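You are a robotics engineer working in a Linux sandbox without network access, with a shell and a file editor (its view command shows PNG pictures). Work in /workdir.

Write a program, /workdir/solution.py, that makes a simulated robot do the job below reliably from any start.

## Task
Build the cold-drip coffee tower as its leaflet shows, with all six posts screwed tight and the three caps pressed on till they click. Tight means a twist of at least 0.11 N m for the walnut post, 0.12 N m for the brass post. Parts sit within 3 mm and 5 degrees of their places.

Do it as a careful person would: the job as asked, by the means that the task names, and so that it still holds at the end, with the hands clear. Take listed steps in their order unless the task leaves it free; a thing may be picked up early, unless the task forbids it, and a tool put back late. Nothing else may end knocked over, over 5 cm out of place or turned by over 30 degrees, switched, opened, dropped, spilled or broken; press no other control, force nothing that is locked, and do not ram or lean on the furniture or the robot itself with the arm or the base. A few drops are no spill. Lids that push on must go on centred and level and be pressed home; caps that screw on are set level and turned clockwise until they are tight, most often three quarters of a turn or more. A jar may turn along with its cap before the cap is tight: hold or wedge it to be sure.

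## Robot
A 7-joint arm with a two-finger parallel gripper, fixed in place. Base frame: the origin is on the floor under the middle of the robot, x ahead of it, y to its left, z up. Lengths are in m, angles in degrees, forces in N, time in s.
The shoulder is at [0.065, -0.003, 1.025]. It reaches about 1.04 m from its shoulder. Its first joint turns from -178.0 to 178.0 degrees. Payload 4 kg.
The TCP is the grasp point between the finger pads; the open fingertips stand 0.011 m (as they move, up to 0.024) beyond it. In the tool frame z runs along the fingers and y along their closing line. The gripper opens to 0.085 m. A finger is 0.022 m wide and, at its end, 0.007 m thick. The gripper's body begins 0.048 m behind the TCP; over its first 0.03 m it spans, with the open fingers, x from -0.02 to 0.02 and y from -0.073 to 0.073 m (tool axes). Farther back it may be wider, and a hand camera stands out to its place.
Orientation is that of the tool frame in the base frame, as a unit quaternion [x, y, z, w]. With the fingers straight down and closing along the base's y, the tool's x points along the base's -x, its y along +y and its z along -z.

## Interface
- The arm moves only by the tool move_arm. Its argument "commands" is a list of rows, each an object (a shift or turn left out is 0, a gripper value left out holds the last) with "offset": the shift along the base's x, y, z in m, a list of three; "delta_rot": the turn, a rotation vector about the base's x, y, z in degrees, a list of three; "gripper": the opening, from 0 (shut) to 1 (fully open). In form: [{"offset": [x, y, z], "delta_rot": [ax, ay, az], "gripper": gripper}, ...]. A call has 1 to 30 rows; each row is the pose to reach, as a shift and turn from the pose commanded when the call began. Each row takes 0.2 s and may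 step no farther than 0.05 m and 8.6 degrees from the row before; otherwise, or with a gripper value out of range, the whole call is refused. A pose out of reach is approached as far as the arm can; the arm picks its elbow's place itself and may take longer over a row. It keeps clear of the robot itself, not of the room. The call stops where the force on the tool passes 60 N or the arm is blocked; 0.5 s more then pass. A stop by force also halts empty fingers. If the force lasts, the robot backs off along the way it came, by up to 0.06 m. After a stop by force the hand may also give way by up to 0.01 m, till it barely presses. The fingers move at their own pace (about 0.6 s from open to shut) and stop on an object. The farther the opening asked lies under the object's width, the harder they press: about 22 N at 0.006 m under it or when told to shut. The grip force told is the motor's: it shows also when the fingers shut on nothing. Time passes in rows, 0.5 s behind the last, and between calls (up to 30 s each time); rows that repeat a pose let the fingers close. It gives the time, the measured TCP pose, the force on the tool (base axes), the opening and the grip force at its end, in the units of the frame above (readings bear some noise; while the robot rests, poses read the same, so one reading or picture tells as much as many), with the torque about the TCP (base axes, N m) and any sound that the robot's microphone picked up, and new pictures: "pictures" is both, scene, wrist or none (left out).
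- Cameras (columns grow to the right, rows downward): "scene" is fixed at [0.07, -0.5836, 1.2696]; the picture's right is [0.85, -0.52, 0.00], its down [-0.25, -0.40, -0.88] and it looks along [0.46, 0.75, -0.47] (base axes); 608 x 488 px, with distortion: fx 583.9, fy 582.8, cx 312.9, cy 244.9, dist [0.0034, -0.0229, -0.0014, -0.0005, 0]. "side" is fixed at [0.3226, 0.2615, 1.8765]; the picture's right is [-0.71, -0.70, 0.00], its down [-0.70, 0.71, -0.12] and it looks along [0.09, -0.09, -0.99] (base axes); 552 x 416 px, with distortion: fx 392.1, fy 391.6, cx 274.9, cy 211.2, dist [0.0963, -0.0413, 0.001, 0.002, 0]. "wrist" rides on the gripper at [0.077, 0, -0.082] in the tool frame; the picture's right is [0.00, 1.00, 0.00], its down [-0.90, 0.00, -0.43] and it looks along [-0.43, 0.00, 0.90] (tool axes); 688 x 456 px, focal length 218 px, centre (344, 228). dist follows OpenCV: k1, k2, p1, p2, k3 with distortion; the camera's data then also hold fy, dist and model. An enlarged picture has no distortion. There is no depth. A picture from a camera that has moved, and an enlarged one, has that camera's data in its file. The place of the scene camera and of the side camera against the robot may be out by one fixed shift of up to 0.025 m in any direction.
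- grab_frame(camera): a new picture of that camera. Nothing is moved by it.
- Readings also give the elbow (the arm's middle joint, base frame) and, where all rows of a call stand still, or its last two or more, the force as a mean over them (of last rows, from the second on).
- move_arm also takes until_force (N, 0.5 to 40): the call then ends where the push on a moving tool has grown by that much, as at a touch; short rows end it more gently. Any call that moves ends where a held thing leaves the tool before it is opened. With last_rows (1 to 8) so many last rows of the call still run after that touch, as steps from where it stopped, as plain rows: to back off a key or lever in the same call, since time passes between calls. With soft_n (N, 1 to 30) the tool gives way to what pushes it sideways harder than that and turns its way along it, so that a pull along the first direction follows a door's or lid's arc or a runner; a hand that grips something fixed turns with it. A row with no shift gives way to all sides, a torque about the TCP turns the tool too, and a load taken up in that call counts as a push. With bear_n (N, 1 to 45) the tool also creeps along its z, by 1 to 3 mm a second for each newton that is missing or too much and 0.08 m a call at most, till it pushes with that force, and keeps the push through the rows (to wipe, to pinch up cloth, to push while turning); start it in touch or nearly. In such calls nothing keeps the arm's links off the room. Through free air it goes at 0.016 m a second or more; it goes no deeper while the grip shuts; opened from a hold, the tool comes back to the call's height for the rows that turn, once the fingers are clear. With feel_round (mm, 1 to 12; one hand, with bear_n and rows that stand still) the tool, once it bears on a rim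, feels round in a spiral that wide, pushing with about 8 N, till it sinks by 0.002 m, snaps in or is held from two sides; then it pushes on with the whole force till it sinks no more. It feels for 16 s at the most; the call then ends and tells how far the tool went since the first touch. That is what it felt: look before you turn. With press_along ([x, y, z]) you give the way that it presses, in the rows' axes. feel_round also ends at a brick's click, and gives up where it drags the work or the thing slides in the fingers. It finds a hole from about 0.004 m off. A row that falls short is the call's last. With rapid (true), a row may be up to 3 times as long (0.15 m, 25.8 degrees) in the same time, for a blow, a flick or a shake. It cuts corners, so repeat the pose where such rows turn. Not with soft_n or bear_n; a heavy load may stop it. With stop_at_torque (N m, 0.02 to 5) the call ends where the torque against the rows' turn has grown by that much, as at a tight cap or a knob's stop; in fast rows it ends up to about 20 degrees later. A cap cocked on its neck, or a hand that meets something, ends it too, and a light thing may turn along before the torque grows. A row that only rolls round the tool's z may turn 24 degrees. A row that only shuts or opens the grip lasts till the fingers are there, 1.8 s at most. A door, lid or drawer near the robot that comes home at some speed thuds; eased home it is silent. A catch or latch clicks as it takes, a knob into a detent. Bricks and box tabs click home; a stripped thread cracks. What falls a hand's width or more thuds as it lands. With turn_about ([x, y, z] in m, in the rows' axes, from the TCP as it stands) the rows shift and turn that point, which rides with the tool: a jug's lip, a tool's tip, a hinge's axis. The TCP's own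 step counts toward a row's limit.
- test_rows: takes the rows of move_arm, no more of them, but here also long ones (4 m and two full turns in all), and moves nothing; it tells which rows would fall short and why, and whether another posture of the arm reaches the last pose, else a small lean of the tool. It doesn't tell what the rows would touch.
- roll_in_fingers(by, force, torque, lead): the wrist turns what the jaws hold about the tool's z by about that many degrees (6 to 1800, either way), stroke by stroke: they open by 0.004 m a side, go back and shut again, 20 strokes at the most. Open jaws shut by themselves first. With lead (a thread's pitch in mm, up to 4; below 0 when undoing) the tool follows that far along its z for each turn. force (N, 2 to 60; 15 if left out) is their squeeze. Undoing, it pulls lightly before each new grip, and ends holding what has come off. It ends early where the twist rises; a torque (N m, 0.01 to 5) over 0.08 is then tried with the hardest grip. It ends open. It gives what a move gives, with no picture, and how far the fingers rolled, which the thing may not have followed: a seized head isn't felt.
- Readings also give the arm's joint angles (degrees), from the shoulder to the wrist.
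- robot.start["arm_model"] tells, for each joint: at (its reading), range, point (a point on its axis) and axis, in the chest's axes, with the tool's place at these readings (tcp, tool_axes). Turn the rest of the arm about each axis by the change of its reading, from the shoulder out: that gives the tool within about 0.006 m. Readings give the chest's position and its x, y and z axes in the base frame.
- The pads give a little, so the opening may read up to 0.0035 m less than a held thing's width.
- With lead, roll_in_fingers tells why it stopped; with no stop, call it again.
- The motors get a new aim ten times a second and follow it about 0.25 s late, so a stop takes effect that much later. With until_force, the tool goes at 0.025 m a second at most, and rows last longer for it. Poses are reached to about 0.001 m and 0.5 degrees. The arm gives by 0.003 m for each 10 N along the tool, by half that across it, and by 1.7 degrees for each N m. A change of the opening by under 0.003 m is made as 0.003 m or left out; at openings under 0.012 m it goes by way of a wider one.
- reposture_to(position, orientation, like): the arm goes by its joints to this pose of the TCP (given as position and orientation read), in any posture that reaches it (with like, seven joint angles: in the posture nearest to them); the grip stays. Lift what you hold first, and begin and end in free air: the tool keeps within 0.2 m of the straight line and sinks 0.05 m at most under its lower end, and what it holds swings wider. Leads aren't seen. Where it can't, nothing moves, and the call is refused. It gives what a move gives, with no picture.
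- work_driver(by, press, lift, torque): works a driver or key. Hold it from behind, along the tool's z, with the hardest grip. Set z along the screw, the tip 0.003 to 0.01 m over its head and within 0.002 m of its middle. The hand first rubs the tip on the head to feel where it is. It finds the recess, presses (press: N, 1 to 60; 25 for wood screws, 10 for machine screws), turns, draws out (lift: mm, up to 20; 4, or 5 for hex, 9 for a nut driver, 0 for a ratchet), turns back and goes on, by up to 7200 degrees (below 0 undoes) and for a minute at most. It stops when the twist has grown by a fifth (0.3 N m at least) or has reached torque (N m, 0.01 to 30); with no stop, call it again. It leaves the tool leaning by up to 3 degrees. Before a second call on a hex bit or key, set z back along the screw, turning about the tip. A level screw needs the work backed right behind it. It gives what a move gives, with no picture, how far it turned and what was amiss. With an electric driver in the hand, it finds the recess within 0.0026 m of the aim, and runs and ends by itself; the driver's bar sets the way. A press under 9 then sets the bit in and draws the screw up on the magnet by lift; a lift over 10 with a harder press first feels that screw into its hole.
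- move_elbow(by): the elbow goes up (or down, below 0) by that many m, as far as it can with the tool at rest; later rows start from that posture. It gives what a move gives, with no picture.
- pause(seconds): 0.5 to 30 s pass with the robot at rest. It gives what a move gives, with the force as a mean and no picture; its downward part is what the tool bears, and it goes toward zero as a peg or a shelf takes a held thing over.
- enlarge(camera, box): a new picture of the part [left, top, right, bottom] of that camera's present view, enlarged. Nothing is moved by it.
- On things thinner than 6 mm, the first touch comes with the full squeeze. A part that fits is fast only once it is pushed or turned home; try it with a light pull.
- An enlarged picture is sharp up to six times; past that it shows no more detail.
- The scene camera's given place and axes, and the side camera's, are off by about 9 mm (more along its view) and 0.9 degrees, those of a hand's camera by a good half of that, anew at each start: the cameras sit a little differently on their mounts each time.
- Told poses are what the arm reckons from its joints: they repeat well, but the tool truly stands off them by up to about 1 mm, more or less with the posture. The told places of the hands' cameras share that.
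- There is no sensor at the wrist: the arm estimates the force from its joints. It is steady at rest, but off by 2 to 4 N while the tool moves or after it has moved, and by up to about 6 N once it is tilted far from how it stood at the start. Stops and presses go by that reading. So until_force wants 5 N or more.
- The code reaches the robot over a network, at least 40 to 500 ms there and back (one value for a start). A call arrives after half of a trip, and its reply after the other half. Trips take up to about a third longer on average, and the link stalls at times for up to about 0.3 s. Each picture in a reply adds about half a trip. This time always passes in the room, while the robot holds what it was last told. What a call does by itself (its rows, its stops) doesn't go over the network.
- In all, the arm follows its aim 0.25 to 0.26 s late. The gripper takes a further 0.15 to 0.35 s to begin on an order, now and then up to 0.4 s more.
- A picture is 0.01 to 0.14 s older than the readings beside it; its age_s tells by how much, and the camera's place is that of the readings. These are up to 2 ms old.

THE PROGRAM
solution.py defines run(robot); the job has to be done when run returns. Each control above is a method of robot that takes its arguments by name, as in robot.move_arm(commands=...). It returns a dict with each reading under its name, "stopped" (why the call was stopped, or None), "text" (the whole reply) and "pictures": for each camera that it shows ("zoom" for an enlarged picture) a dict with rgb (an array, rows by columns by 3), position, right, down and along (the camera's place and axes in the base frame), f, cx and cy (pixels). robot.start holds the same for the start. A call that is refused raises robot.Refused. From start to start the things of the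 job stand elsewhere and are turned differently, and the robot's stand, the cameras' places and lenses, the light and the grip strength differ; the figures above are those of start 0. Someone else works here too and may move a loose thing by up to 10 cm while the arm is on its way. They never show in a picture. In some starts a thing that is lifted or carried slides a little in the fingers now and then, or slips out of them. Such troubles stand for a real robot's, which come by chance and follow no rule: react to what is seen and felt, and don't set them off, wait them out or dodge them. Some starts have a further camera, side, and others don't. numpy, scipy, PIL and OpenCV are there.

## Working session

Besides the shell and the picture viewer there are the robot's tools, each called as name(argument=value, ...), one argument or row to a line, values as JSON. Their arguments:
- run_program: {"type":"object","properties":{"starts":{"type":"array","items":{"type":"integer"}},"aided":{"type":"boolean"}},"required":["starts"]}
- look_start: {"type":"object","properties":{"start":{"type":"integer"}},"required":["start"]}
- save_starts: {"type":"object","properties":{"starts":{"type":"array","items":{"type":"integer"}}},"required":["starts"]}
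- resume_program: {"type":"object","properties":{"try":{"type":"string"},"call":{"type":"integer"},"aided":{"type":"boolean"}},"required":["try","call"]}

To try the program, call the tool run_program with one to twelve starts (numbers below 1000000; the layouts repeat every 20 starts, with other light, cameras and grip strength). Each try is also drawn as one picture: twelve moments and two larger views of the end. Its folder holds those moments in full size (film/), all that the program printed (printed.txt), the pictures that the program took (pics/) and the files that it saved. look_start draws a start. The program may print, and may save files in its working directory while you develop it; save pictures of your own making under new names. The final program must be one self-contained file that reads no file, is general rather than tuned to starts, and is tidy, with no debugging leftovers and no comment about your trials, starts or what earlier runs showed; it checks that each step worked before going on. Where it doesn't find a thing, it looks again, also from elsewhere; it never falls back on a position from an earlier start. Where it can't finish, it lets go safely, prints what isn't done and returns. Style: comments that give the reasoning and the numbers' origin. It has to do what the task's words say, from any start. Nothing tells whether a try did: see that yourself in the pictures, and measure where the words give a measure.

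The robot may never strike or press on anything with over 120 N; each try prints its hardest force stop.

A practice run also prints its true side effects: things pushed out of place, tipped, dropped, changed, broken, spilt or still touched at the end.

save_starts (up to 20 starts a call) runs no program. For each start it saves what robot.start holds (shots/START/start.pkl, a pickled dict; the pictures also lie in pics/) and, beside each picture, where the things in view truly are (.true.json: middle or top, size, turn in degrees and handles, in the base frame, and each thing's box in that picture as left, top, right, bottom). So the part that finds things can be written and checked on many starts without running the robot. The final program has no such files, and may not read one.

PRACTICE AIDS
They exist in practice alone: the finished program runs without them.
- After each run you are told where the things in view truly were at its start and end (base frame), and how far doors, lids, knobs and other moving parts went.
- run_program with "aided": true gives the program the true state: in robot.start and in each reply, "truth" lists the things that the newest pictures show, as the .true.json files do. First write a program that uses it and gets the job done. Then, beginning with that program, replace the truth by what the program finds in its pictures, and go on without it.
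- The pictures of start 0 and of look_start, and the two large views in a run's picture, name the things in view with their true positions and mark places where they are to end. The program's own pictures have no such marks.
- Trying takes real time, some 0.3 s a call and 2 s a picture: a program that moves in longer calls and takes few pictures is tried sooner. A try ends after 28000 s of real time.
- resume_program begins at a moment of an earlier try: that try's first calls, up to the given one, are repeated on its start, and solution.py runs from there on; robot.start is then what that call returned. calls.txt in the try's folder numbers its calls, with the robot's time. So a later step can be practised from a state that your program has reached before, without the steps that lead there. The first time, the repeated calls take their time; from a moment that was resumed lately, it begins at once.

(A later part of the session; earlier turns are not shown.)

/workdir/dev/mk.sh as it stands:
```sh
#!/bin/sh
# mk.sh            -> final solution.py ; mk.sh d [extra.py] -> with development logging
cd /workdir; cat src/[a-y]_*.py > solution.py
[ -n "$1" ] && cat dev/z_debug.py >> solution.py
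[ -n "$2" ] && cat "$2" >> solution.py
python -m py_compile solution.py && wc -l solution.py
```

```bash
cd /workdir; cat src/f_job.py; cat dev/z_debug.py
```

```text
# ---------------------------------------------------------------------------- the job

# The leaflet's steps: the part, what takes it, and in mm the height of its foot over that one's,
# how deep it goes in, and how high it rides before it is screwed or pressed home.
LEAFLET = [(BEAKER, BASE, 22, 4, 0), (LID, BEAKER, 63, 7, 0), *[(WALNUT_POST, BASE, 22, 12, 4)] * 3,
           (SHELF, BASE, 130, 22.5, 0), (CUP, SHELF, -15, 25, 0), (SCREEN, CUP, 5, 65, 0),
           *[(BRASS_POST, BASE, 140, 12.5, 4)] * 3, (SHELF, BASE, 245, 18, 0),
           *[(CAP, BASE, 255, 8, 2.5)] * 3, (JAR, SHELF, -30, 40, 0), (JAR_LID, JAR, 88, 7, 0)]
# The plainest are looked for first, so that they are not taken for others.
SEARCH_ORDER = [SHELF, JAR, BEAKER, LID, CUP, SCREEN, JAR_LID, BRASS_POST, WALNUT_POST, CAP]
# Distance and heading from the shoulder, and lean, of views that together cover the table in
# reach at least twice.  They take the picture's upper part, which the fingers leave free.
OVERVIEW = [(0.47, 50, 10), (0.6, 55, 15), (0.6, 36, 15), (0.6, 18, 26), (0.6, 8, 15),
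            (0.6, -12, 15), (0.47, -25, 10), (0.47, 0, 10), (0.47, 25, 10)]
OVERVIEW_BOX = (156, 10, 532, 259)
SEEN, SURE = 0.22, 0.42     # matches: a true part's is mostly over the second, a false one's under the first
PITCH, TWIST = 1.25, 0.15   # the posts' M8 thread in mm, and N m: a quarter over the task's twist
ATTEMPTS = 6


class Job:
    def __init__(self, robot):
        self.arm, self.camera, self.room = Arm(robot), Camera(), Room()
        self.held, self.views, self.surveys = None, [], 0
        self.refuted = []           # things that a closer look did not bear out
        self.done = 0

    # ------------------------------------------------------------------------ moving

    def travel(self, pose, opening=None):
        arm = self.arm
        widest = max(arm.opening, opening or 0)
        arm.raise_elbow()
        arm.glide(self.room.route(arm.aim, pose, widest, self.held, arm.posture), opening)
        if self.held and arm.opening < GRIPS[self.held.shape].width - 10 * MM:
            raise Dropped("the fingers are empty")

    def lookout(self, distance=0.47, heading=25, lean=10):
        return Pose.pointing(SHOULDER * FLAT + distance * level(heading) + UP * (self.room.table + 0.45),
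                             heading, lean).within_reach()

    # ------------------------------------------------------------------------ looking

    def overview(self):
        """Pictures of the whole table, each time from somewhat other places."""
        shift = wrap(5 * self.surveys, 13)
        self.surveys += 1
        self.views = []
        self.arm.glide(column(self.arm.aim, self.lookout().tcp[2]))
        self.arm.reposture(self.lookout(*OVERVIEW[0]))
        for distance, heading, lean in OVERVIEW:
            self.travel(self.lookout(distance, heading + shift, lean))
            self.views.append(self.arm.picture(OVERVIEW_BOX, self.camera))
        spots = self.room.spots()[::50]
        colours = np.concatenate([values[inside] for values, inside in
                                  (view.read(view.smooth, spots) for view in self.views)])
        red, green, blue = colours.T
        if self.surveys == 1:
            self.camera.gain = WOOD_COLOUR / np.median(colours[(red > 1.2 * blue) & (green < 1.6 * blue)], 0)

    def close_up(self, *things, margin=8 * MM):
        points = np.concatenate([thing.skin() for thing in things])
        return self.arm.close_up(np.concatenate([points + shift for shift in margin * np.r_[np.eye(3), -np.eye(3)]]),
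                                 self.camera)

    def calibrate(self):
        """Find the camera's place on its mount, and the table's height, from a shelf's sharp circles."""
        self.overview()
        spots = self.room.spots()
        spots = spots[spots[:, 2] == spots[:, 2].max()]
        # Till then the views do not agree, so each is searched by itself.
        shelves = [shelf for view in self.views for score, shelf in search([view], SHELF, 2, spots, [])
                   if score > SURE]
        if not shelves:
            raise Trouble("no shelf is to be seen")
        shelf, views = min(shelves, key=lambda shelf: norm(shelf.foot - SHOULDER)), []
        outward = heading_of(shelf.foot - SHOULDER)
        # Turns of the hand tell the camera's shift, and its travel tells the camera's turn.
        for spin, lean, back, side in ((75, 30, 0.06, 0), (0, 8, 0.03, 0.07),
                                       (-75, 30, 0.06, 0), (0, -12, 0, -0.07)):
            heading = outward + spin
            tcp = shelf.foot + 0.15 * UP - back * level(heading) + side * level(heading + 90)
            self.travel(Pose.pointing(tcp, heading, lean).within_reach())
            views.append(self.close_up(shelf, margin=15 * MM))
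        fit(views, {shelf: freedom(10, 0, 5)}, start=12, calibrate=True)
        fit(views + self.views, {shelf: freedom(3, 0, 3)}, start=1.5, calibrate=True)
        if edge_match(views, shelf) < SURE:
            self.camera = Camera()
            raise Trouble("the camera could not be calibrated")
        self.room.table = shelf.foot[2] - TRAY - RAILS

    def rest(self, views, thing):
        """Where a fit comes near a way of lying flat, that is how the thing lies."""
        tilt = min(thing.shape.tilts, key=lambda tilt: abs(tilt - thing.tilt))
        spot = self.room.support(thing)
        if abs(tilt - thing.tilt) > 4 or abs(spot[2] - thing.bottom) > 3 * MM:
            return False
        thing.move(0, swing(thing.axis, Thing.resting(thing.shape, spot, tilt, heading_of(thing.axis)).axis))
        thing.move(UP * (spot[2] - thing.bottom), np.zeros(3))
        fit(views, {thing: freedom((2, 2, 0), 0, 2)}, self.room.things(), start=2)
        return True

    def find_tower(self):
        room, tower = self.room, self.room.tower
        if tower.parts:
            fit(self.views, {tower: freedom((3, 3, 0), 0, 2)}, room.loose, start=4)
            if edge_match(self.views, tower, room.loose) > SURE:
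                return
        spots = room.spots()
        for score, base in search(self.views, BASE, 1, spots[spots[:, 2] == room.table], []):
            if score > SEEN:
                tower.parts = tower.parts or [Thing(BASE, base.foot * FLAT + UP * room.table)]
                yaw = wrap(heading_of(base.axes[:, 0]) - heading_of(tower.parts[0].axes[:, 0]), 120)
                tower.move((base.middle - tower.middle) * FLAT, UP * yaw)
                return
        raise Trouble("the base is not to be seen")

    def find(self, shape, count):
        """Look for parts of a shape: upright first, and fallen over if that leaves doubt."""
        def doubted(score, thing):
            return score * 0.7 ** sum(other.shape is shape and norm(other.middle - thing.middle) < 0.01
                                      for other in self.refuted), thing

        room, found = self.room, []
        for tilts in ((0,), shape.tilts[1:]):
            if tilts and sum(score > SURE for score, _ in found) < count:
                found += itertools.starmap(doubted, search(self.views, shape, count + 1, room.spots(),
                                                           room.things(), tilts))
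        for score, thing in sorted(found, key=lambda pair: -pair[0]):
            if count and score > SEEN and not overlaps(thing, room.things()):
                room.loose.append(thing)
                count -= 1

    def survey(self):
        """Bring all that is known of the table up to date, from the latest overview."""
        room = self.room
        room.board = max(room.board, find_board(self.views, room.table), key=len)
        self.find_tower()
        room.loose = [thing for thing in room.loose if settle(self.views, thing, room.things()) > SURE]
        for shape in SEARCH_ORDER:
            missing = (sum(step[0] is shape for step in LEAFLET)
                       - sum(thing.shape is shape for thing in room.things() + [self.held] * bool(self.held)))
            if missing > 0:
                self.find(shape, missing)

    def confirm(self, views, thing):
        if match(views, thing, self.room.things()) < SEEN:
            self.room.loose.remove(thing)
            self.refuted.append(thing)
            raise Trouble(f"the {thing.shape.name} is not where it was seen")

    def inspect(self, thing):
        """Tell how a thing lies from two close views, trying all the ways in which it could."""
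        views, others = [], [other for other in self.room.things() if other is not thing]
        for pose in self.room.viewpoints(thing, self.arm.lens):
            self.travel(pose, GRIPS[thing.shape].opening)
            views.append(self.close_up(thing, margin=12 * MM))
        trials = [thing.shifted()] + resting_poses(thing.shape, self.room.support(thing), thing.shape.tilts)
        best = max(trials, key=lambda trial: settle(views, trial, others))
        thing.foot, thing.axes = best.foot, best.axes
        self.rest(views, thing)
        self.confirm(views, thing)

    # ------------------------------------------------------------------------ handling

    def pick(self, thing, held):
        arm, room, grip = self.arm, self.room, GRIPS[thing.shape]
        self.travel(backed(Pose.putting(held, thing), held).within_reach(), grip.opening)
        views = [self.close_up(thing)]
        fit(views, {thing: freedom((3, 3, 0.3), 0.3, 2)}, room.things(), start=4)
        self.confirm(views, thing)
        pose = Pose.putting(held, thing)
        back = backed(pose, held).within_reach()
        blocked = arm.touch([step.within_reach() for step in straight(back, pose, 5 * MM)], 8)
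        if not blocked:
            arm.grip(grip.width - 12 * MM)
        # The pads give by up to 3.5 mm, and by twice that where only their tips bear.
        if blocked or not -9.5 * MM < arm.opening - grip.width < 2.5 * MM:
            room.misses.append(pose)
            arm.grip(grip.opening)
            arm.glide([back])
            raise Trouble(f"the fingers did not get hold of the {thing.shape.name}")
        room.loose.remove(thing)
        self.held = arm.pose.holding(thing)
        self.held.foot[1] = held.foot[1]            # the closing fingers centre it
        arm.glide(straight(arm.aim, pose.shifted(15 * MM * UP), 5 * MM))

    def sight(self, seat, slides):
        """Measure in one picture how the part sits in the fingers and where its seat is, so that
        the camera's errors cancel.  The part may have slid down by one of the `slides`."""
        pose, room, tower = self.arm.pose, self.room, self.room.tower
        part = pose.carrying(self.held)
        views = [self.close_up(part, seat.goal, seat.goal.shifted(-0.02 * UP), margin=12 * MM)]
        axes = turn(UP * heading_of(pose.axes[:, 1]))       # along the closing line, across it, up
        trials = [part.shifted(-UP * slide) for slide in slides]
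        for trial in trials:
            fit(views, {trial: freedom((1, 0.5, 2.5), (1, 0.7), 1, axes)}, room.things(), start=2.5)
        best = max(trials, key=lambda trial: edge_match(views, trial, room.things()) + trial.foot[2])
        if norm(best.middle - part.middle) > 2.5 * MM:
            part = best
        else:       # it has not slid, and its known height fixes its place along the line of sight
            fit(views, {part: freedom((1, 0.5, 0.4), (1, 0.7), 1, axes)}, room.things(), start=1.5)
        self.held = pose.holding(part)
        if not seat.on_table:
            fit(views, {tower: freedom((2, 2, 0.3), 0, 1)}, [part] + room.loose, start=3)
            if edge_match(views, tower, [part] + room.loose) < SEEN:
                raise Trouble("the tower is not where it was seen")
            if seat.on.shape is not BASE:           # it has some play in its own seat
                fit(views, {seat.on: freedom((0.5, 0.5, 0))}, [part] + room.things(), start=1)

    def lower(self, seat, roll):
        """Carry the held part over its seat and let it down till it rests there."""
        arm = self.arm

        def over(height):
            return Pose.putting(self.held, seat.goal.rolled(roll).shifted(UP * height))

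        def shortfall():
            return arm.pose.carrying(self.held).middle[2] - seat.goal.middle[2] - seat.rest

        self.travel(over(seat.entry + HOVER).within_reach())
        for attempt in range(3):
            self.sight(seat, np.arange(0, 25, 4) * MM)
            arm.glide([over(seat.entry + 5 * MM).within_reach()] * 2)
            self.sight(seat, [0])
            # The press of 10 N seats the lids; short rows keep it from overshooting.
            way = straight(over(seat.entry + 5 * MM), over(seat.rest - 8 * MM), 2 * MM)
            touched = arm.touch([pose.within_reach() for pose in way], 10)
            if touched and attempt and shortfall() > 2.5 * MM and not seat.on_table:
                arm.follow([arm.aim] * 2, bear_n=10, feel_round=3, press_along=[0, 0, -1])
            if touched and shortfall() < (5 if seat.on_table else 2.5) * MM:
                return
            arm.glide(column(arm.aim, over(seat.entry + HOVER).tcp[2]))
        raise Trouble(f"the {seat.shape.name} does not go into its place")

    def release(self):
        arm, held = self.arm, self.held
        part = arm.pose.carrying(held)
        self.room.loose.append(part)
        self.held = None
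        arm.grip(GRIPS[part.shape].opening)
        arm.glide([pose.within_reach() for pose in straight(arm.aim, backed(arm.aim, held), 0.02)])
        return part

    def transfer(self, thing, plan):
        roll, held, seat, final_roll = plan
        thing.axes = thing.rolled(roll).axes
        self.pick(thing, held)
        try:
            self.lower(seat, final_roll)
        except Dropped:
            self.room.loose.append(seat.goal)       # it may have dropped in; the survey will tell
            raise
        return self.release()

    def table_seats(self, shape, tilt):
        """Seats on the bare table.  A part laid across the arm's line can be stood up from there."""
        return [Seat(shape, Thing.resting(shape, spot, tilt, heading_of(spot - SHOULDER) + side))
                for spot in self.room.bare_spots(self.views, shape) for side in ((110, -110) if tilt else (0,))]

    def set_aside(self):
        """Put down what the fingers hold, as nearly upright as the grip allows."""
        shape, points = self.held.shape, self.room.obstacles()
        for tilt in shape.tilts:
            for seat in self.table_seats(shape, tilt):
                cost, roll = self.room.placing(self.held, seat, points)
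                if cost < np.inf:
                    self.lower(seat, roll)
                    self.release()
                    return
        raise Trouble(f"there is no room to put the {shape.name} down")

    def shift_aside(self, thing):
        """Stand a loose thing on the bare table, or lay it there so that it can be stood up next.
        The result is the thing in its new place, or None if the hand cannot get at it."""
        for tilt in sorted(thing.shape.tilts, key=lambda tilt: abs(tilt - 90) * bool(tilt) - (not tilt))[:2]:
            plan = self.room.plan(thing, self.table_seats(thing.shape, tilt))
            if plan:
                return self.transfer(thing, plan)
        return None

    def make_way(self):
        """Close behind the finished tower the hand could not get at a part, so it is moved early."""
        middle = self.room.tower.middle
        for thing in list(self.room.loose):
            away = (thing.middle - middle) * FLAT
            if norm(away) < 0.135 and away @ unit((middle - SHOULDER) * FLAT) > 0.09:
                self.inspect(thing)
                self.shift_aside(thing)

    def bring(self, seat, closely):
        """Bring a part to its seat, after turning it or clearing its neighbour away if need be."""
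        room, shape = self.room, seat.shape
        parts = [thing for thing in room.loose if thing.shape is shape]
        if not parts:
            raise Trouble(f"no {shape.name} is to be seen")
        # The nearest is the least hemmed in; one that has resisted comes last.
        thing = min(parts, key=lambda part: norm(part.middle - SHOULDER)
                    + sum(norm(miss.tcp - part.middle) < shape.size for miss in room.misses))
        for _ in range(5):
            if closely or shape is CAP or not self.rest(self.views, thing) or thing.tilt > 1:
                self.inspect(thing)
            plan = thing.tilt < 20 and room.plan(thing, [seat])
            if plan:
                return self.transfer(thing, plan)
            moved, closely = self.shift_aside(thing), True
            near = [other for other in room.loose if other is not thing and norm(other.middle - thing.middle) < 0.2]
            if moved:
                thing = moved
            elif not any(map(self.shift_aside, sorted(near, key=lambda other: -other.shape.height))):
                break
        raise Trouble(f"the hand cannot get at the {shape.name}")

    def accept(self, part, seat):
        """Check by sight that a part sits in its seat; from then on it belongs to the tower."""
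        room, goal = self.room, seat.goal
        views = [self.close_up(part, goal.shifted(-0.02 * UP))]
        fit(views, {part: freedom((0.8, 0.8, 1.2), 1, 2)}, room.things(), start=2.5)
        if match(views, part, room.things()) < SEEN or not seat.holds(part):
            raise Trouble(f"the {part.shape.name} does not sit in its place")
        part.foot, part.axes = goal.foot, goal.axes
        room.loose.remove(part)
        room.tower.parts.append(part)
        if not seat.rest:                           # all but posts and caps have some play
            fit(views, {part: freedom((0.8, 0.8, 0), 0, 1)}, room.things(), start=1.5)

    def screw(self, post):
        arm, grip = self.arm, GRIPS[post.shape]
        pose = Pose.pointing(post.foot + UP * (grip.low + 4 * MM + fingertip(grip.width)),
                             heading_of(post.foot - SHOULDER))
        back = backed(pose, pose.holding(post)).within_reach()
        self.travel(back, grip.opening)
        if arm.touch([step.within_reach() for step in straight(back, pose, 5 * MM)], 8):
            raise Trouble("something is in the way over the post")
        for _ in range(4):                          # the thread takes three turns, a call makes two and a half
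            stopped = arm.call("roll_in_fingers", by=1800, lead=PITCH, torque=TWIST)
            if stopped:
                break
        arm.grip(grip.opening)
        arm.glide(column(arm.aim, back.tcp[2]))
        if not stopped or "torque asked" not in stopped:
            raise Trouble(f"the {post.shape.name} did not come tight: {stopped}")

    def press(self, cap):
        """Press a cap home with the shut fingertips; it clicks at about 18 N."""
        arm, top = self.arm, cap.foot + UP * CAP.height
        above = Pose.pointing(top + UP * (HOVER + fingertip(0)), heading_of(top - SHOULDER)).within_reach()
        pose = Pose(top - fingertip(0) * above.way, above.axes)
        self.travel(pose.shifted(8 * MM * UP), 0)
        snaps = arm.snaps
        arm.touch(straight(arm.aim, pose.shifted(-12 * MM * UP), MM), 26)
        home = arm.pose.tcp[2] - pose.tcp[2] < MM
        arm.glide([pose.shifted(HOVER * UP).within_reach()])
        if arm.snaps == snaps and not home:
            raise Trouble("the cap did not click")

    # ------------------------------------------------------------------------ the whole

    def seat(self, number):
        """The seat of the leaflet's step.  The far stud comes first, so nothing is carried over a post."""
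        shape, taker, height, entry, rest = LEAFLET[number]
        on = [part for part in self.room.tower.parts[:number + 1] if part.shape is taker][-1]
        offset = UP * height * MM
        if rest:
            taken = [part.foot for part in self.room.tower.parts[:number + 1] if part.shape is shape]
            free = [stud for stud in offset + POST_CIRCLE * level(np.arange(3) * 120)
                    if all(norm(on.world(stud) - foot) > 0.03 for foot in taken)]
            offset = max(free, key=lambda stud: norm(on.world(stud) - SHOULDER))
        return Seat(shape, on, offset, entry * MM, rest * MM)

    def step(self, number, closely):
        room, seat = self.room, self.seat(number)
        if len(room.tower.parts) == number + 1:
            if seat.shape is LID:
                self.make_way()
            seated = [thing for thing in room.loose if seat.holds(thing)]
            if seated:
                self.inspect(seated[0])
            self.accept(seated[0] if seated else self.bring(seat, closely), seat)
        if seat.shape is CAP:
            self.press(room.tower.parts[-1])
        elif seat.rest:
            self.screw(room.tower.parts[-1])

    def recover(self):
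        """Empty the hand and look at everything afresh."""
        if self.held:
            self.set_aside()
        self.overview()
        self.survey()

    def persist(self, action, afresh):
        """Try an action, which is told whether it has failed before, till it works."""
        for attempt in range(ATTEMPTS):
            try:
                if attempt:
                    afresh()
                return action(attempt > 0)
            except Trouble as trouble:
                print(f"  {trouble}")
                if isinstance(trouble, Dropped):
                    self.held = None
        raise Trouble(f"{ATTEMPTS} attempts have failed")

    def build(self):
        self.persist(lambda _: (self.calibrate(), self.survey()), lambda: None)
        for number, (shape, *_) in enumerate(LEAFLET):
            self.persist(functools.partial(self.step, number), self.recover)
            self.done += 1
            print(f"Step {self.done} of {len(LEAFLET)} is done: {shape.name}.")

    def finish(self):
        """Leave the hand empty and well clear."""
        try:
            if self.held:
                self.set_aside()
            self.travel(self.lookout())
        except Trouble as trouble:
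            print(f"  {trouble}")


def run(robot):
    job = Job(robot)
    try:
        job.build()
        print("The tower is built.")
    except Trouble as trouble:
        print(f"Giving up, as {trouble}.  Not done:", ", ".join(step[0].name for step in LEAFLET[job.done:]))
    job.finish()

# ============ development logging (not part of the final program)
import pickle as _pk, time as _time, traceback as _tb, sys as _sys, builtins as _bi
np.set_printoptions(suppress=True, linewidth=200, precision=1)
_LOG = open('dbg.txt', 'w'); _V = []; _J = []; _N = [0]; _T0 = _time.time(); _TRUTH = []
def _log(*a): _bi.print(*a, file=_LOG, flush=True)
def print(*a):
    t = f"[{_N[0]} t={_J[0].arm.state['time']:.0f} rt={_time.time()-_T0:.0f}]"; _log('##', t, *a)
    if not str(a[0]).startswith('Step'): _bi.print(t, *a)
def _d(t): return f"{t.shape.name}@{t.foot*1e3} tilt {t.tilt:.1f} h{heading_of(t.axis):.0f}"
def _state(job):
    tt = lambda t: (t.shape.name, t.foot.copy(), t.axes.copy())
    r = job.room
    return dict(loose=[tt(t) for t in r.loose], tower=[tt(t) for t in r.tower.parts], held=job.held and tt(job.held), table=r.table, board=r.board,
                cam=(job.camera.shift, job.camera.twist, job.camera.gain), done=job.done)
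def _flush():
    for v in _V:
        if 'after' not in v: v['after'] = _state(_J[0])
_call = Arm.call
def _c(self, control, **k):
    _flush(); _N[0] += 1
    try: return _call(self, control, **k)
    finally:
        s = self.state; ex = {a: s[a] for a in ('heard', 'fingers rolled', 'strokes') if s.get(a)}
        kk = {a: b for a, b in k.items() if a not in ('commands', 'position', 'orientation', 'like')}
        _log(f"  {_N[0]} {control[:6]} {len(k.get('commands', []))} {kk or ''} t={s['time']:.0f} p={np.array(s['position'])*1e3} e={(self.pose.tcp-self.aim.tcp)*1e3} F={np.array(s['force'])} w={s['width']*1e3:.1f} j={np.round(s['joint angles']).astype(int)} el={(s['elbow']-SHOULDER)@np.cross(unit((self.pose.wrist-SHOULDER)*FLAT),UP)*1e3:.0f} {ex or ''} {str(s['stopped'] or '')[:90]}")
Arm.call = _c
_pic = Arm.picture
def _p(self, box, camera):
    _N[0] += 1; v = _pic(self, box, camera); f = _sys._getframe(1)
    while f.f_code.co_name == 'close_up': f = f.f_back
    _V.append(dict(n=_N[0], tag=f.f_code.co_name, pic=dict(f=v.focal, cx=v.centre[0] + .5, cy=v.centre[1] + .5, position=v.told_eye, right=v.told_axes[:, 0], down=v.told_axes[:, 1], along=v.told_axes[:, 2]),
                   tcp=self.pose.tcp, axes=self.pose.axes, w=self.opening, before=_state(_J[0])))
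    _LASTV[:] = [v]; return v
_LASTV = []
Arm.picture = _p
def _wrap(cls, name, after, before=lambda *a: None):
    f = getattr(cls, name)
    def g(self, *a):
        b = before(self, *a); r = None
        try:
            r = f(self, *a); return r
        finally:
            try: after(self, b, r, *a)
            except Exception: _log(_tb.format_exc())
    setattr(cls, name, g)
_init = Job.__init__
def _i(self, robot): _init(self, robot); _J.append(self)
Job.__init__ = _i
_wrap(Job, 'calibrate', lambda s, b, r: _log('calibrated', s.camera.shift*1e3, np.radians(turn_of(s.camera.twist))*1e3, s.room.table*1e3, s.camera.gain*10))
_wrap(Job, 'survey', lambda s, b, r: _log('survey board', len(s.room.board), 'tower', s.room.tower.parts and (_d(s.room.tower.parts[0]), round(heading_of(s.room.tower.parts[0].axes[:, 0]), 1), round(edge_match(s.views, s.room.tower, s.room.loose), 2)), *[f"\n     {_d(t)} {match(s.views, t, s.room.things()):.2f}" for t in s.room.loose]))
_wrap(Job, 'confirm', lambda s, b, r, v, t: _log(f'confirm {_N[0]}', _d(t), f"m={match(v, t, s.room.things()):.2f} e={edge_match(v, t, s.room.things()):.2f}"))
def _sb(s, seat, sl): return s.held.shifted(), seat.goal.foot, heading_of(s.room.tower.parts[0].axes[:, 0])
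def _sa(s, b, r, seat, sl):
    part = s.arm.pose.carrying(s.held)
    _log(f'sight {_N[0]} held moved', (s.held.foot-b[0].foot)*1e3, turn_of(s.held.axes@b[0].axes.T), 'goal', seat.goal.foot*1e3, 'moved', (seat.goal.foot-b[1])*1e3, f"yaw {heading_of(s.room.tower.parts[0].axes[:, 0]):.1f} e={edge_match(_LASTV, part, s.room.things()):.2f} p={paint_match(_LASTV, part, s.room.things()):.2f} tower={edge_match(_LASTV, s.room.tower, [part]):.2f}")
_wrap(Job, 'sight', _sa, _sb)
_wrap(Job, 'lower', lambda s, b, r, seat, roll: s.held and _log('LOWERED', seat.shape.name, 'foot off', (s.arm.pose.carrying(s.held).foot-seat.goal.foot)*1e3, f'tilt {s.arm.pose.carrying(s.held).tilt:.1f}'))
_holds = Seat.holds
def _h(self, t):
    if _sys._getframe(1).f_code.co_name == 'accept': _log(f'accept {_N[0]}', t.shape.name, (t.middle-self.goal.middle)*1e3, f'tilt {t.tilt:.1f} m={match(_LASTV, t, _J[0].room.things()):.2f}')
    return _holds(self, t)
Seat.holds = _h
def _tb4(s, thing, plan):
    roll, held, seat, fr = plan; a = Pose.putting(held, thing.rolled(roll)); b = Pose.putting(held, seat.goal.rolled(fr))
    _log('TRANSFER', _d(thing), '->', _d(seat.goal), f"lean {angle_between(a.way,-UP):.0f}/{angle_between(b.way,-UP):.0f}", a.posture()[3:], b.posture()[3:])
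_wrap(Job, 'transfer', lambda *a: None, _tb4)
_run = run
def run(robot):
    try: _run(robot)
    except Exception: _log(_tb.format_exc()); _bi.print(_tb.format_exc()[-900:])
    _flush(); _pk.dump(_V, open('views.pkl', 'wb'))
```

```bash
cd /workdir; cat dev/mock.py; dev/mk.sh d
```

```text
from ld import *
import json, builtins
class Ref(Exception): pass
class Robot:
    Refused=Ref
    def __init__(s):
        s.start=pickle.load(open('/workdir/shots/0/start.pkl','rb')); s.p=np.array(s.start['position']); s.R=Rotation.from_quat(s.start['orientation']).as_matrix(); s.w=0.085; s.t=0; s.job=None; s.rows=0; s.calls=0; s.pics=0; s.worst=0
    def reply(s,stop=None,**k):
        po=Pose(s.p,s.R).posture(); s.calls+=1
        return dict(position=s.p.tolist(),orientation=Rotation.from_matrix(s.R).as_quat().tolist(),width=s.w,stopped=stop,**{'joint angles':[0,0,0,0,-po[3],po[4],-po[5]]},**k)
    def move_arm(s,commands,until_force=None,**k):
        assert 1<=len(commands)<=30
        p0,R0=s.p,s.R; s.t+=.7
        for r in commands:
            p=p0+r['offset']; R=turn(r['delta_rot'])@R0
            assert norm(p-s.p)<=.05 and norm(turn_of(R@s.R.T))<=8.6,(norm(p-s.p),norm(turn_of(R@s.R.T)))
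            s.p,s.R=p,R; s.t+=.2; s.rows+=1
            P=Pose(p,R); po=P.posture()
            if norm(P.wrist-SHOULDER)>REACH+.004 or not 10<po[4]<119 or abs(po[5])>170: print('   out of range',po,norm(P.wrist-SHOULDER))
            if 'gripper' in r:
                w=r['gripper']*.085
                s.w=w+.008 if len(commands)==1 and w<s.w-.015 else w
            if until_force==10:
                if P.carrying(s.job.held).middle[2]<s.seat.goal.middle[2]+s.seat.rest+.001: return s.reply('touch')
        return s.reply(heard='snap') if until_force==26 else s.reply()
    def reposture_to(s,position,orientation,like): s.p=np.array(position); s.R=Rotation.from_quat(orientation).as_matrix(); return s.reply()
    def roll_in_fingers(s,**k): return s.reply('rose to the torque asked for')
def layout(n):
    d=[d for d in glob.glob('/workdir/runs/008_*') if int(d.split('start')[-1])%20==n]
    T=truth_things(json.load(open(f"/workdir/shots/{n}/pics/000_scene.true.json"))['things'])
    VS=[]
    for t in T:
        if t.shape is BASE: t.foot[2]=.75
    B=[t for t in T if t.shape is BASE][0]
    for y in (195,255,315):
        q=B.foot+[-.04,y/1e3,.008]
        if all(norm(t.foot-q)>.01 for t in T): T.append(Thing(BRASS_POST,q))
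    if d:
        L,_,cam,VS=setup(d[0])
        T+=[Thing(CAP,np.r_[t.foot[:2],.758 if t.foot[2]>.753 else .75]) for t in found(d[0]) if t.shape is CAP and all(norm(u.middle-t.middle)>.015 for u in T)]
    while sum(t.shape is CAP for t in T)<3:
        T.append(next(Thing(CAP,q) for q in (B.foot+[x,.125,.008] for x in (-.105,-.055,-.005)) if all(norm(t.foot-q)>.025 for t in T)))
    for t in T:
        tt=getattr(t,'ttilt',0)
        if tt>3:
            u=Thing.resting(t.shape,t.centre*FLAT+UP*.75,tt,20 if t.shape is CAP else 90); t.foot,t.axes=u.foot,u.axes
    return B,[t for t in T if t is not B],VS
def dry(n,edit=None,verbose=True):
    B,T,VS=layout(n)
    if edit: edit(B,T)
    g=vars(ld); g.update(fit=lambda *a,**k:None,match=lambda *a:.7,edge_match=lambda *a:.7,settle=lambda *a:.7)
    r=Robot(); job=Job(r); r.job=job; room=job.room
    def pic(*a): r.pics+=1
    job.arm.picture=pic; job.views=VS
    def cal():
        job.arm.reposture(job.lookout()); room.loose=T; room.tower.parts=[B]
        room.board=np.array([[B.foot[0]+.22+z*.57,B.foot[1]+y,.75+z] for y in np.arange(-.26,.26,.008) for z in np.arange(0,.27,.008)])
    job.calibrate=cal; job.survey=lambda:None; job.overview=lambda:None
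    low=job.lower
    def lower(seat,roll): r.seat=seat; return low(seat,roll)
    job.lower=lower; out=[]; tr=job.transfer
    def transfer(thing,plan):
        roll,held,seat,fr=plan; a=Pose.putting(held,thing.rolled(roll)); b=Pose.putting(held,seat.goal.rolled(fr))
        out.append(f"{thing.shape.name[:3]}{'*' if seat.on_table else ''} {angle_between(a.way,-UP):.0f}/{angle_between(b.way,-UP):.0f} r{a.posture()[5]:.0f}/{b.posture()[5]:.0f}")
        return tr(thing,plan)
    job.transfer=transfer; t0=time.time()
    g['print']=lambda *a:None if str(a[0]).startswith('Step') else builtins.print(*a); g['ATTEMPTS']=1
    try: job.build()
    except Trouble as e: print('FAILED',job.done)
    job.finish()
    print(n,f't={r.t:.0f} calls={r.calls} pics={r.pics} cpu={time.time()-t0:.0f}',' | '.join(out) if verbose else ' | '.join(o for o in out if '*' in o or ' 0/0' not in o))
    sys.stdout.flush()
import ld
for k,v in list(vars(ld).items()): pass
if __name__=='__main__':
    for n in map(int,sys.argv[1:]): dry(n,verbose=len(sys.argv)<3)
1672 solution.py
```

run_program(
  starts=[60,63,66,72],
)

```text
start 60: the program ran to its end; ended at 902 s after 241 calls; force stops 0; side effects: none; picture: runs/011_start60/film.png
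truly, at the start (base frame, m): tower base middle [0.52, 0.2, 0.767], turned -90.0 degrees; ring shelf middle [0.468, 0.01, 0.771], turned -90.0 degrees; ring shelf middle [0.64, 0.01, 0.771], turned -90.0 degrees; blue-banded beaker middle [0.521, 0.634, 0.785], turned 168.0 degrees; beaker lid middle [0.44, -0.113, 0.766], turned -90.0 degrees; steel filter cup middle [0.585, 0.345, 0.793], turned -90.0 degrees; drip screen middle [0.53, -0.113, 0.799], turned -90.0 degrees; amber water jar middle [0.585, 0.42, 0.805], turned -90.0 degrees; jar lid middle [0.397, -0.201, 0.766], turned -18.0 degrees; walnut post middle [0.415, 0.515, 0.823], turned -90.0 degrees; brass post middle [0.48, 0.515, 0.819], turned -90.0 degrees; post cap middle [0.672, 0.278, 0.76], turned -72.0 degrees; walnut post middle [0.415, 0.455, 0.823], turned -90.0 degrees; brass post middle [0.48, 0.455, 0.819], turned -90.0 degrees; post cap middle [0.505, 0.356, 0.768], turned -28.0 degrees; walnut post middle [0.415, 0.395, 0.823], turned -90.0 degrees
truly, at the end (base frame, m): tower base middle [0.52, 0.2, 0.767], turned -90.0 degrees; ring shelf middle [0.468, 0.01, 0.771], turned -90.0 degrees; ring shelf middle [0.64, 0.01, 0.771], turned -90.0 degrees; blue-banded beaker middle [0.521, 0.2, 0.807], turned 153.0 degrees; beaker lid middle [0.521, 0.2, 0.843], turned -15.0 degrees; steel filter cup middle [0.585, 0.345, 0.793], turned -90.0 degrees; drip screen middle [0.53, -0.113, 0.799], turned -90.0 degrees; amber water jar middle [0.585, 0.42, 0.805], turned -90.0 degrees; jar lid middle [0.397, -0.201, 0.766], turned -18.0 degrees; walnut post middle [0.489, 0.253, 0.837], turned -163.0 degrees; brass post middle [0.48, 0.515, 0.819], turned -90.0 degrees; post cap middle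 [0.672, 0.278, 0.76], turned -72.0 degrees; walnut post middle [0.581, 0.201, 0.837], turned -116.0 degrees; brass post middle [0.48, 0.455, 0.819], turned -90.0 degrees; post cap middle [0.505, 0.356, 0.768], turned -28.0 degrees; walnut post middle [0.463, 0.239, 0.784], turned -4.0 degrees
[63 t=186 rt=335]   the part slipped out of the fingers
[130 t=536 rt=879]   the walnut post is not where it was seen
[155 t=619 rt=1016]   the walnut post is not where it was seen
[175 t=658 rt=1095]   no walnut post is to be seen
[195 t=721 rt=1195]   no walnut post is to be seen
[215 t=784 rt=1300]   no walnut post is to be seen
[239 t=891 rt=1443]   the walnut post is not where it was seen
[239 t=891 rt=1443] Giving up, as 6 attempts have failed.  Not done: walnut post, shelf, filter cup, drip screen, brass post, brass post, brass post, shelf, cap, cap, cap, jar, jar lid

start 63: the program ran to its end; ended at 1191 s after 319 calls; force stops 0; side effects: none; picture: runs/011_start63/film.png
truly, at the start (base frame, m): tower base middle [0.62, 0.2, 0.767], turned -90.0 degrees; ring shelf middle [0.568, 0.01, 0.771], turned -90.0 degrees; ring shelf middle [0.74, 0.01, 0.771], turned -90.0 degrees; blue-banded beaker middle [0.685, 0.505, 0.793], turned -90.0 degrees; beaker lid middle [0.54, -0.113, 0.766], turned -90.0 degrees; steel filter cup middle [0.685, 0.345, 0.793], turned -90.0 degrees; drip screen middle [0.63, -0.113, 0.799], turned -90.0 degrees; amber water jar middle [0.685, 0.42, 0.805], turned -90.0 degrees; jar lid middle [0.725, -0.113, 0.774], turned -90.0 degrees; walnut post middle [0.515, 0.515, 0.823], turned -90.0 degrees; brass post middle [0.58, 0.515, 0.819], turned -90.0 degrees; post cap middle [0.491, 0.315, 0.768], turned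 106.0 degrees; walnut post middle [0.515, 0.455, 0.823], turned -90.0 degrees; brass post middle [0.58, 0.455, 0.819], turned -90.0 degrees; post cap middle [0.569, 0.327, 0.768], turned 119.0 degrees; walnut post middle [0.515, 0.395, 0.823], turned -90.0 degrees
truly, at the end (base frame, m): tower base middle [0.62, 0.2, 0.767], turned -90.0 degrees; ring shelf middle [0.619, 0.2, 0.885], turned -90.0 degrees; ring shelf middle [0.621, 0.199, 1.0], turned -90.0 degrees; blue-banded beaker middle [0.62, 0.2, 0.807], turned -135.0 degrees; beaker lid middle [0.62, 0.199, 0.843], turned -105.0 degrees; steel filter cup middle [0.62, 0.201, 0.899], turned -134.0 degrees; drip screen middle [0.62, 0.201, 0.91], turned -59.0 degrees; amber water jar middle [0.685, 0.42, 0.805], turned -90.0 degrees; jar lid middle [0.725, -0.113, 0.774], turned -90.0 degrees; walnut post middle [0.589, 0.147, 0.837], turned -103.0 degrees; brass post middle [0.589, 0.147, 0.951], turned -140.0 degrees; post cap middle [0.681, 0.199, 1.016], turned 92.0 degrees; walnut post middle [0.59, 0.252, 0.837], turned -162.0 degrees; brass post middle [0.59, 0.252, 0.951], turned -120.0 degrees; post cap middle [0.569, 0.327, 0.768], turned 120.0 degrees; walnut post middle [0.681, 0.199, 0.837], turned -110.0 degrees
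[141 t=563 rt=872]   the drip screen is not where it was seen
[271 t=1101 rt=1829]   the arm fell short of its aim
[272 t=1103 rt=1833]   the arm fell short of its aim
[294 t=1145 rt=1915]   the arm fell short of its aim
[295 t=1147 rt=1920]   the arm fell short of its aim
[317 t=1186 rt=1991]   the arm fell short of its aim
[318 t=1188 rt=1994]   the arm fell short of its aim
[318 t=1188 rt=1994] Giving up, as 6 attempts have failed.  Not done: cap, cap, cap, jar, jar lid

start 66: the program ran to its end; ended at 1593 s after 469 calls; force stops 0; side effects: none; picture: runs/011_start66/film.png
truly, at the start (base frame, m): tower base middle [0.57, 0.2, 0.767], turned -90.0 degrees; ring shelf middle [0.536, 0.011, 0.771], turned -90.0 degrees; ring shelf middle [0.708, 0.011, 0.771], turned -90.0 degrees; blue-banded beaker middle [0.766, 0.256, 0.785], turned 116.0 degrees; beaker lid middle [0.508, -0.112, 0.766], turned -90.0 degrees; steel filter cup middle [0.635, 0.345, 0.793], turned -90.0 degrees; drip screen middle [0.598, -0.112, 0.799], turned -90.0 degrees; amber water jar middle [0.635, 0.42, 0.805], turned -90.0 degrees; jar lid middle [0.693, -0.112, 0.774], turned -90.0 degrees; walnut post middle [0.465, 0.515, 0.823], turned -90.0 degrees; brass post middle [0.53, 0.515, 0.819], turned -90.0 degrees; post cap middle [0.443, 0.269, 0.76], turned -39.0 degrees; walnut post middle [0.465, 0.455, 0.823], turned -90.0 degrees; brass post middle [0.53, 0.455, 0.819], turned -90.0 degrees; post cap middle [0.515, 0.34, 0.768], turned 0.0 degrees; walnut post middle [0.465, 0.395, 0.823], turned -90.0 degrees
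truly, at the end (base frame, m): tower base middle [0.57, 0.2, 0.767], turned -90.0 degrees; ring shelf middle [0.571, 0.2, 0.885], turned -90.0 degrees; ring shelf middle [0.57, 0.2, 1.0], turned -89.0 degrees; blue-banded beaker middle [0.571, 0.2, 0.807], turned 108.0 degrees; beaker lid middle [0.571, 0.201, 0.843], turned -30.0 degrees; steel filter cup middle [0.573, 0.2, 0.899], turned -136.0 degrees; drip screen middle [0.572, 0.199, 0.91], turned -45.0 degrees; amber water jar middle [0.635, 0.42, 0.805], turned -90.0 degrees; jar lid middle [0.693, -0.112, 0.774], turned -90.0 degrees; walnut post middle [0.539, 0.147, 0.837], turned -108.0 degrees; brass post middle [0.539, 0.147, 0.951], turned -132.0 degrees; post cap middle [0.631, 0.2, 1.016], turned 40.0 degrees; walnut post middle [0.54, 0.253, 0.837], turned -165.0 degrees; brass post middle [0.54, 0.253, 0.951], turned -125.0 degrees; post cap middle [0.515, 0.34, 0.768], turned 0.0 degrees; walnut post middle [0.631, 0.2, 0.837], turned -120.0 degrees
[31 t=100 rt=206]   the beaker is not where it was seen
[255 t=1017 rt=1618]   the brass post did not come tight: it turns too hard, or the strokes slip, at about 0.13 N m
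[338 t=1307 rt=2165]   the arm fell short of its aim
[422 t=1497 rt=2488]   the arm fell short of its aim
[423 t=1499 rt=2491]   the arm fell short of its aim
[445 t=1543 rt=2541]   the arm fell short of its aim
[446 t=1544 rt=2545]   the arm fell short of its aim
[468 t=1589 rt=2615]   the arm fell short of its aim
[468 t=1589 rt=2615] Giving up, as 6 attempts have failed.  Not done: cap, cap, cap, jar, jar lid
[469 t=1593 rt=2624]   the arm fell short of its aim

start 72: the program ran to its end; ended at 1172 s after 302 calls; force stops 0; side effects: none; picture: runs/011_start72/film.png
truly, at the start (base frame, m): tower base middle [0.52, 0.1, 0.767], turned -90.0 degrees; ring shelf middle [0.468, -0.09, 0.771], turned -90.0 degrees; ring shelf middle [0.64, -0.09, 0.771], turned -90.0 degrees; blue-banded beaker middle [0.721, 0.325, 0.785], turned 86.0 degrees; beaker lid middle [0.44, -0.213, 0.766], turned -90.0 degrees; steel filter cup middle [0.585, 0.245, 0.793], turned -90.0 degrees; drip screen middle [0.53, -0.213, 0.799], turned -90.0 degrees; amber water jar middle [0.585, 0.32, 0.805], turned -90.0 degrees; jar lid middle [0.625, -0.213, 0.774], turned -90.0 degrees; walnut post middle [0.415, 0.415, 0.823], turned -90.0 degrees; brass post middle [0.48, 0.415, 0.819], turned -90.0 degrees; post cap middle [0.658, 0.278, 0.759], turned -80.0 degrees; walnut post middle [0.415, 0.355, 0.823], turned -90.0 degrees; brass post middle [0.48, 0.355, 0.819], turned -90.0 degrees; post cap middle [0.461, 0.227, 0.768], turned -123.0 degrees; walnut post middle [0.415, 0.295, 0.823], turned -90.0 degrees
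truly, at the end (base frame, m): tower base middle [0.52, 0.1, 0.767], turned -90.0 degrees; ring shelf middle [0.52, 0.1, 0.885], turned -89.0 degrees; ring shelf middle [0.52, 0.099, 1.0], turned -90.0 degrees; blue-banded beaker middle [0.52, 0.1, 0.807], turned 71.0 degrees; beaker lid middle [0.521, 0.1, 0.843], turned -29.0 degrees; steel filter cup middle [0.521, 0.1, 0.899], turned -134.0 degrees; drip screen middle [0.52, 0.1, 0.91], turned -44.0 degrees; amber water jar middle [0.585, 0.32, 0.805], turned -90.0 degrees; jar lid middle [0.625, -0.213, 0.774], turned -90.0 degrees; walnut post middle [0.49, 0.047, 0.837], turned -99.0 degrees; brass post middle [0.49, 0.047, 0.951], turned -154.0 degrees; post cap middle [0.658, 0.278, 0.759], turned -80.0 degrees; walnut post middle [0.489, 0.153, 0.837], turned -160.0 degrees; brass post middle [0.489, 0.153, 0.951], turned -127.0 degrees; post cap middle [0.581, 0.1, 1.016], turned 178.0 degrees; walnut post middle [0.581, 0.1, 0.837], turned -130.0 degrees
[254 t=1079 rt=1794]   the arm fell short of its aim
[255 t=1080 rt=1799]   the arm fell short of its aim
[277 t=1124 rt=1880]   the arm fell short of its aim
[278 t=1126 rt=1885]   the arm fell short of its aim
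[300 t=1168 rt=1965]   the arm fell short of its aim
[301 t=1170 rt=1970]   the arm fell short of its aim
[301 t=1170 rt=1970] Giving up, as 6 attempts have failed.  Not done: cap, cap, cap, jar, jar lid
```

```bash
cd /workdir/runs; awk '/Step 12 of/{f=1} f' 011_start63/dbg.txt | cut -c1-230 | head -42; echo; grep -E "^(calib|##)" 011_start6[036]/dbg.txt 011_start72/dbg.txt -h | grep -v Step | grep calib
```

```text
## [252 t=1056 rt=1744] Step 12 of 17 is done: shelf.
  253 move_a 20  t=1062 p=[491.2 313.3 832.1] e=[1.  0.2 0.7] F=[ 1.7 -0.5  1.1] w=32.6 j=[ 26  44 -17  85  15  54  48] el=57  
  255 move_a 20  t=1066 p=[489.8 312.8 831.5] e=[-0.4 -0.3  0.1] F=[ 2.1 -0.8  3. ] w=32.6 j=[ 38  42   3  86  -3  52 -27] el=-5  
confirm 256 cap@[491.  313.  756.9] tilt 0.0 h49 m=0.61 e=0.66
TRANSFER cap@[491.  313.  756.9] tilt 0.0 h49 -> cap@[ 681.   197.6 1003.9] tilt 0.0 h0 lean 6/6 [-1.1 35.5  7.3] [-0.3 88.6  2.8]
  257 move_a 13  t=1076 p=[485.4 309.6 830.4] e=[-0.4 -0.3 -0.1] F=[ 3.  -0.3  1.3] w=32.6 j=[35 39 -2 94  3 42 -9] el=12  
confirm 258 cap@[490.7 312.8 756.9] tilt 0.0 h-48 m=0.74 e=0.79
  259 move_a 9 {'until_force': 8} t=1078 p=[489.5 312.3 786.2] e=[-0.   0.2  0.4] F=[0.8 0.5 0.7] w=32.6 j=[35 44 -2 95  4 36 -9] el=12  
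  260 move_a 1  t=1080 p=[489.5 312.3 786.4] e=[-0.   0.2  0.6] F=[0.9 0.6 0.7] w=18.7 j=[35 44 -2 95  4 36 -9] el=12  
  261 move_a 4  t=1081 p=[489.5 312.1 801. ] e=[-0.  -0.   0.2] F=[ 0.3  1.4 -0.4] w=18.7 j=[35 42 -2 94  4 38 -9] el=12  
  262 move_a 19  t=1085 p=[ 679.9  197.2 1065.9] e=[ 0.2 -0.2 -0.5] F=[ 2.  -0.2  0.8] w=18.7 j=[18 47  2 31 -1 96 -2] el=3  
sight 263 held moved [0.1 1.9 0. ] [-0.1  0.4 -0. ] goal [ 680.7  197.9 1003.9] moved [-0.4  0.3  0. ] yaw 0.1 e=0.85 p=0.86 tower=0.53
  264 move_a 2  t=1088 p=[ 678.3  199.2 1046.4] e=[-0.6 -0.3 -0. ] F=[1.7 0.4 0.2] w=18.7 j=[18 47  2 36 -1 92 -2] el=3  
sight 265 held moved [ 0.  -0.3 -0. ] [-0.   0.3 -0. ] goal [ 680.6  198.  1003.9] moved [-0.   0.1  0. ] yaw 0.3 e=0.86 p=0.86 tower=0.55
  266 move_a 10 {'until_force': 10} t=1091 p=[ 679.   198.8 1035.1] e=[0. 0. 0.] F=[ 1.7 -0.9  2.6] w=18.7 j=[18 47  2 37 -1 91 -2] el=3  stopped in row 10: the force on the tool changed by as much as was asked; the commanded po
LOWERED cap foot off [-0.1 -0.5  1.7] tilt 0.1
  267 move_a 1  t=1092 p=[ 678.9  198.8 1035. ] e=[-0.1  0.  -0.1] F=[ 1.9 -1.   2.1] w=32.6 j=[18 47  2 37 -1 91 -2] el=3  
  268 move_a 3  t=1094 p=[ 674.8  198.  1079. ] e=[-0.1  0.3 -0.9] F=[ 2.9 -0.4  1.2] w=32.6 j=[ 18  48   2  27  -1 100  -2] el=4  
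accept 269 cap [-0.  -0.7  2. ] tilt 0.2 m=0.57
  270 move_a 5  t=1096 p=[ 678.5  197.  1057.5] e=[-0.1 -0.4  0.9] F=[ 1.2  0.2 -1.5] w=0.0 j=[18 48  1 31 -1 96  0] el=4  
  271 move_a 21 {'until_force': 26} t=1101 p=[ 678.5  197.2 1049.1] e=[-0.1 -0.2 12.5] F=[-0.5 -0.3 14.6] w=0.0 j=[18 47  1 34 -1 93  1] el=4 {'heard': 'snap'} 
## [271 t=1101 rt=1829]   the arm fell short of its aim
  272 move_a 6  t=1103 p=[ 679.1  198.  1186.2] e=[  0.6   0.8 -12.7] F=[3.1 0.4 1. ] w=0.0 j=[18 40  1 25 -1 97  0] el=5  
## [272 t=1103 rt=1833]   the arm fell short of its aim
  273 move_a 2  t=1104 p=[ 679.   198.1 1198.6] e=[-0.1  0.1 -0.3] F=[1.  1.4 2. ] w=0.0 j=[18 40  1 22 -1 99  0] el=5  
  274 repost 0  t=1106 p=[ 361.7  359.8 1198.7] e=[0. 0. 0.] F=[1.8 1.3 0.7] w=0.0 j=[47 15 -4 62  1 93 -1] el=11  
  275 move_a 5  t=1108 p=[ 349.3  370.8 1198.6] e=[-0.1  0.4 -0.3] F=[ 1.8 -1.1  0.8] w=0.0 j=[49 16 -5 61  2 94 -1] el=12  
  277 move_a 9  t=1110 p=[ 387.1  503.3 1199. ] e=[0.3 0.1 0.1] F=[ 1.6 -0.8  0.1] w=0.0 j=[56 33 -3 34  2 98  0] el=10  
  279 move_a 10  t=1113 p=[ 533.   369.1 1199.4] e=[ 0.2 -0.3  0.5] F=[ 1.7 -0.1 -0.2] w=0.0 j=[38 33  1 34 -1 98  1] el=4  
  281 move_a 10  t=1116 p=[ 624.3  204.5 1199.5] e=[ 0.5 -0.7  0.6] F=[2.4 2.6 1.6] w=0.0 j=[23 22  5 57 -3 75  1] el=-2  
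  283 move_a 7  t=1118 p=[ 650.9  103.9 1199.4] e=[ 0.  -0.3  0.5] F=[2.1 0.6 1.4] w=0.0 j=[13 33  8 34 -6 98  2] el=-5  
  285 move_a 10  t=1120 p=[ 651.  -104.2 1198.8] e=[ 0.1 -0.  -0.1] F=[1.  1.2 1.6] w=0.0 j=[-6 33 12 35 -8 98  3] el=-11  
  287 move_a 10  t=1123 p=[ 492.9 -183.3 1199.1] e=[0.3 0.3 0.2] F=[ 1.7 -0.8  0.2] w=0.0 j=[-13  15  16  62  -5  94   4] el=-15  
  289 move_a 10  t=1126 p=[ 529.7   16.9 1199.3] e=[-0.   0.5  0.4] F=[1.  0.3 0.5] w=0.0 j=[ 5 15  5 61 -1 94  1] el=-0  
  291 move_a 10  t=1129 p=[ 478.7  213.4 1198.8] e=[-0.1  0.  -0.1] F=[ 1.3 -0.4 -0.2] w=0.0 j=[23 15 -6 62  2 93 -1] el=13  
survey board 2142 tower ('base@[619.7 197.9 748.9] tilt 0.0 h0', np.float64(-0.2), np.float64(0.56)) 
     jar@[684.2 418.3 756.6] tilt 0.2 h-88 0.50 
     jar lid@[ 724.3 -114.1  757.1] tilt 0.4 h-174 0.55 
     cap@[568.3 324.8 757.2] tilt 0.4 h161 0.81 
     cap@[628.8 309.5 756.1] tilt 3.2 h118 0.69
  293 move_a 15  t=1140 p=[ 678.5  197.4 1057.2] e=[-0.1  0.4  0.6] F=[0.3 0.6 0.4] w=0.0 j=[18 48  1 31  0 96  0] el=5  
  294 move_a 21 {'until_force': 26} t=1145 p=[ 678.2  197.1 1048.9] e=[-0.4  0.1 12.3] F=[-1.4  0.6 13.4] w=0.0 j=[18 47  1 35  0 92  0] el=5  

calibrated [ 0.8 -1.  -3.1] [ 6.6 -6.5 -4.8] 748.8126869324002 [13.1 13.2 14. ]
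calibrated [-0.1  1.2  0.3] [-4.9 -4.3 -2. ] 748.9108308964351 [11.1 11.  11.6]
calibrated [-2.6 -4.  -7.4] [ 1.6  3.3 -7.4] 748.7328703176421 [11.8 10.8  9.7]
calibrated [ 1.   3.1 -0.1] [-3.7 13.3 -6. ] 748.7159612250384 [8.9 8.8 9.5]
```

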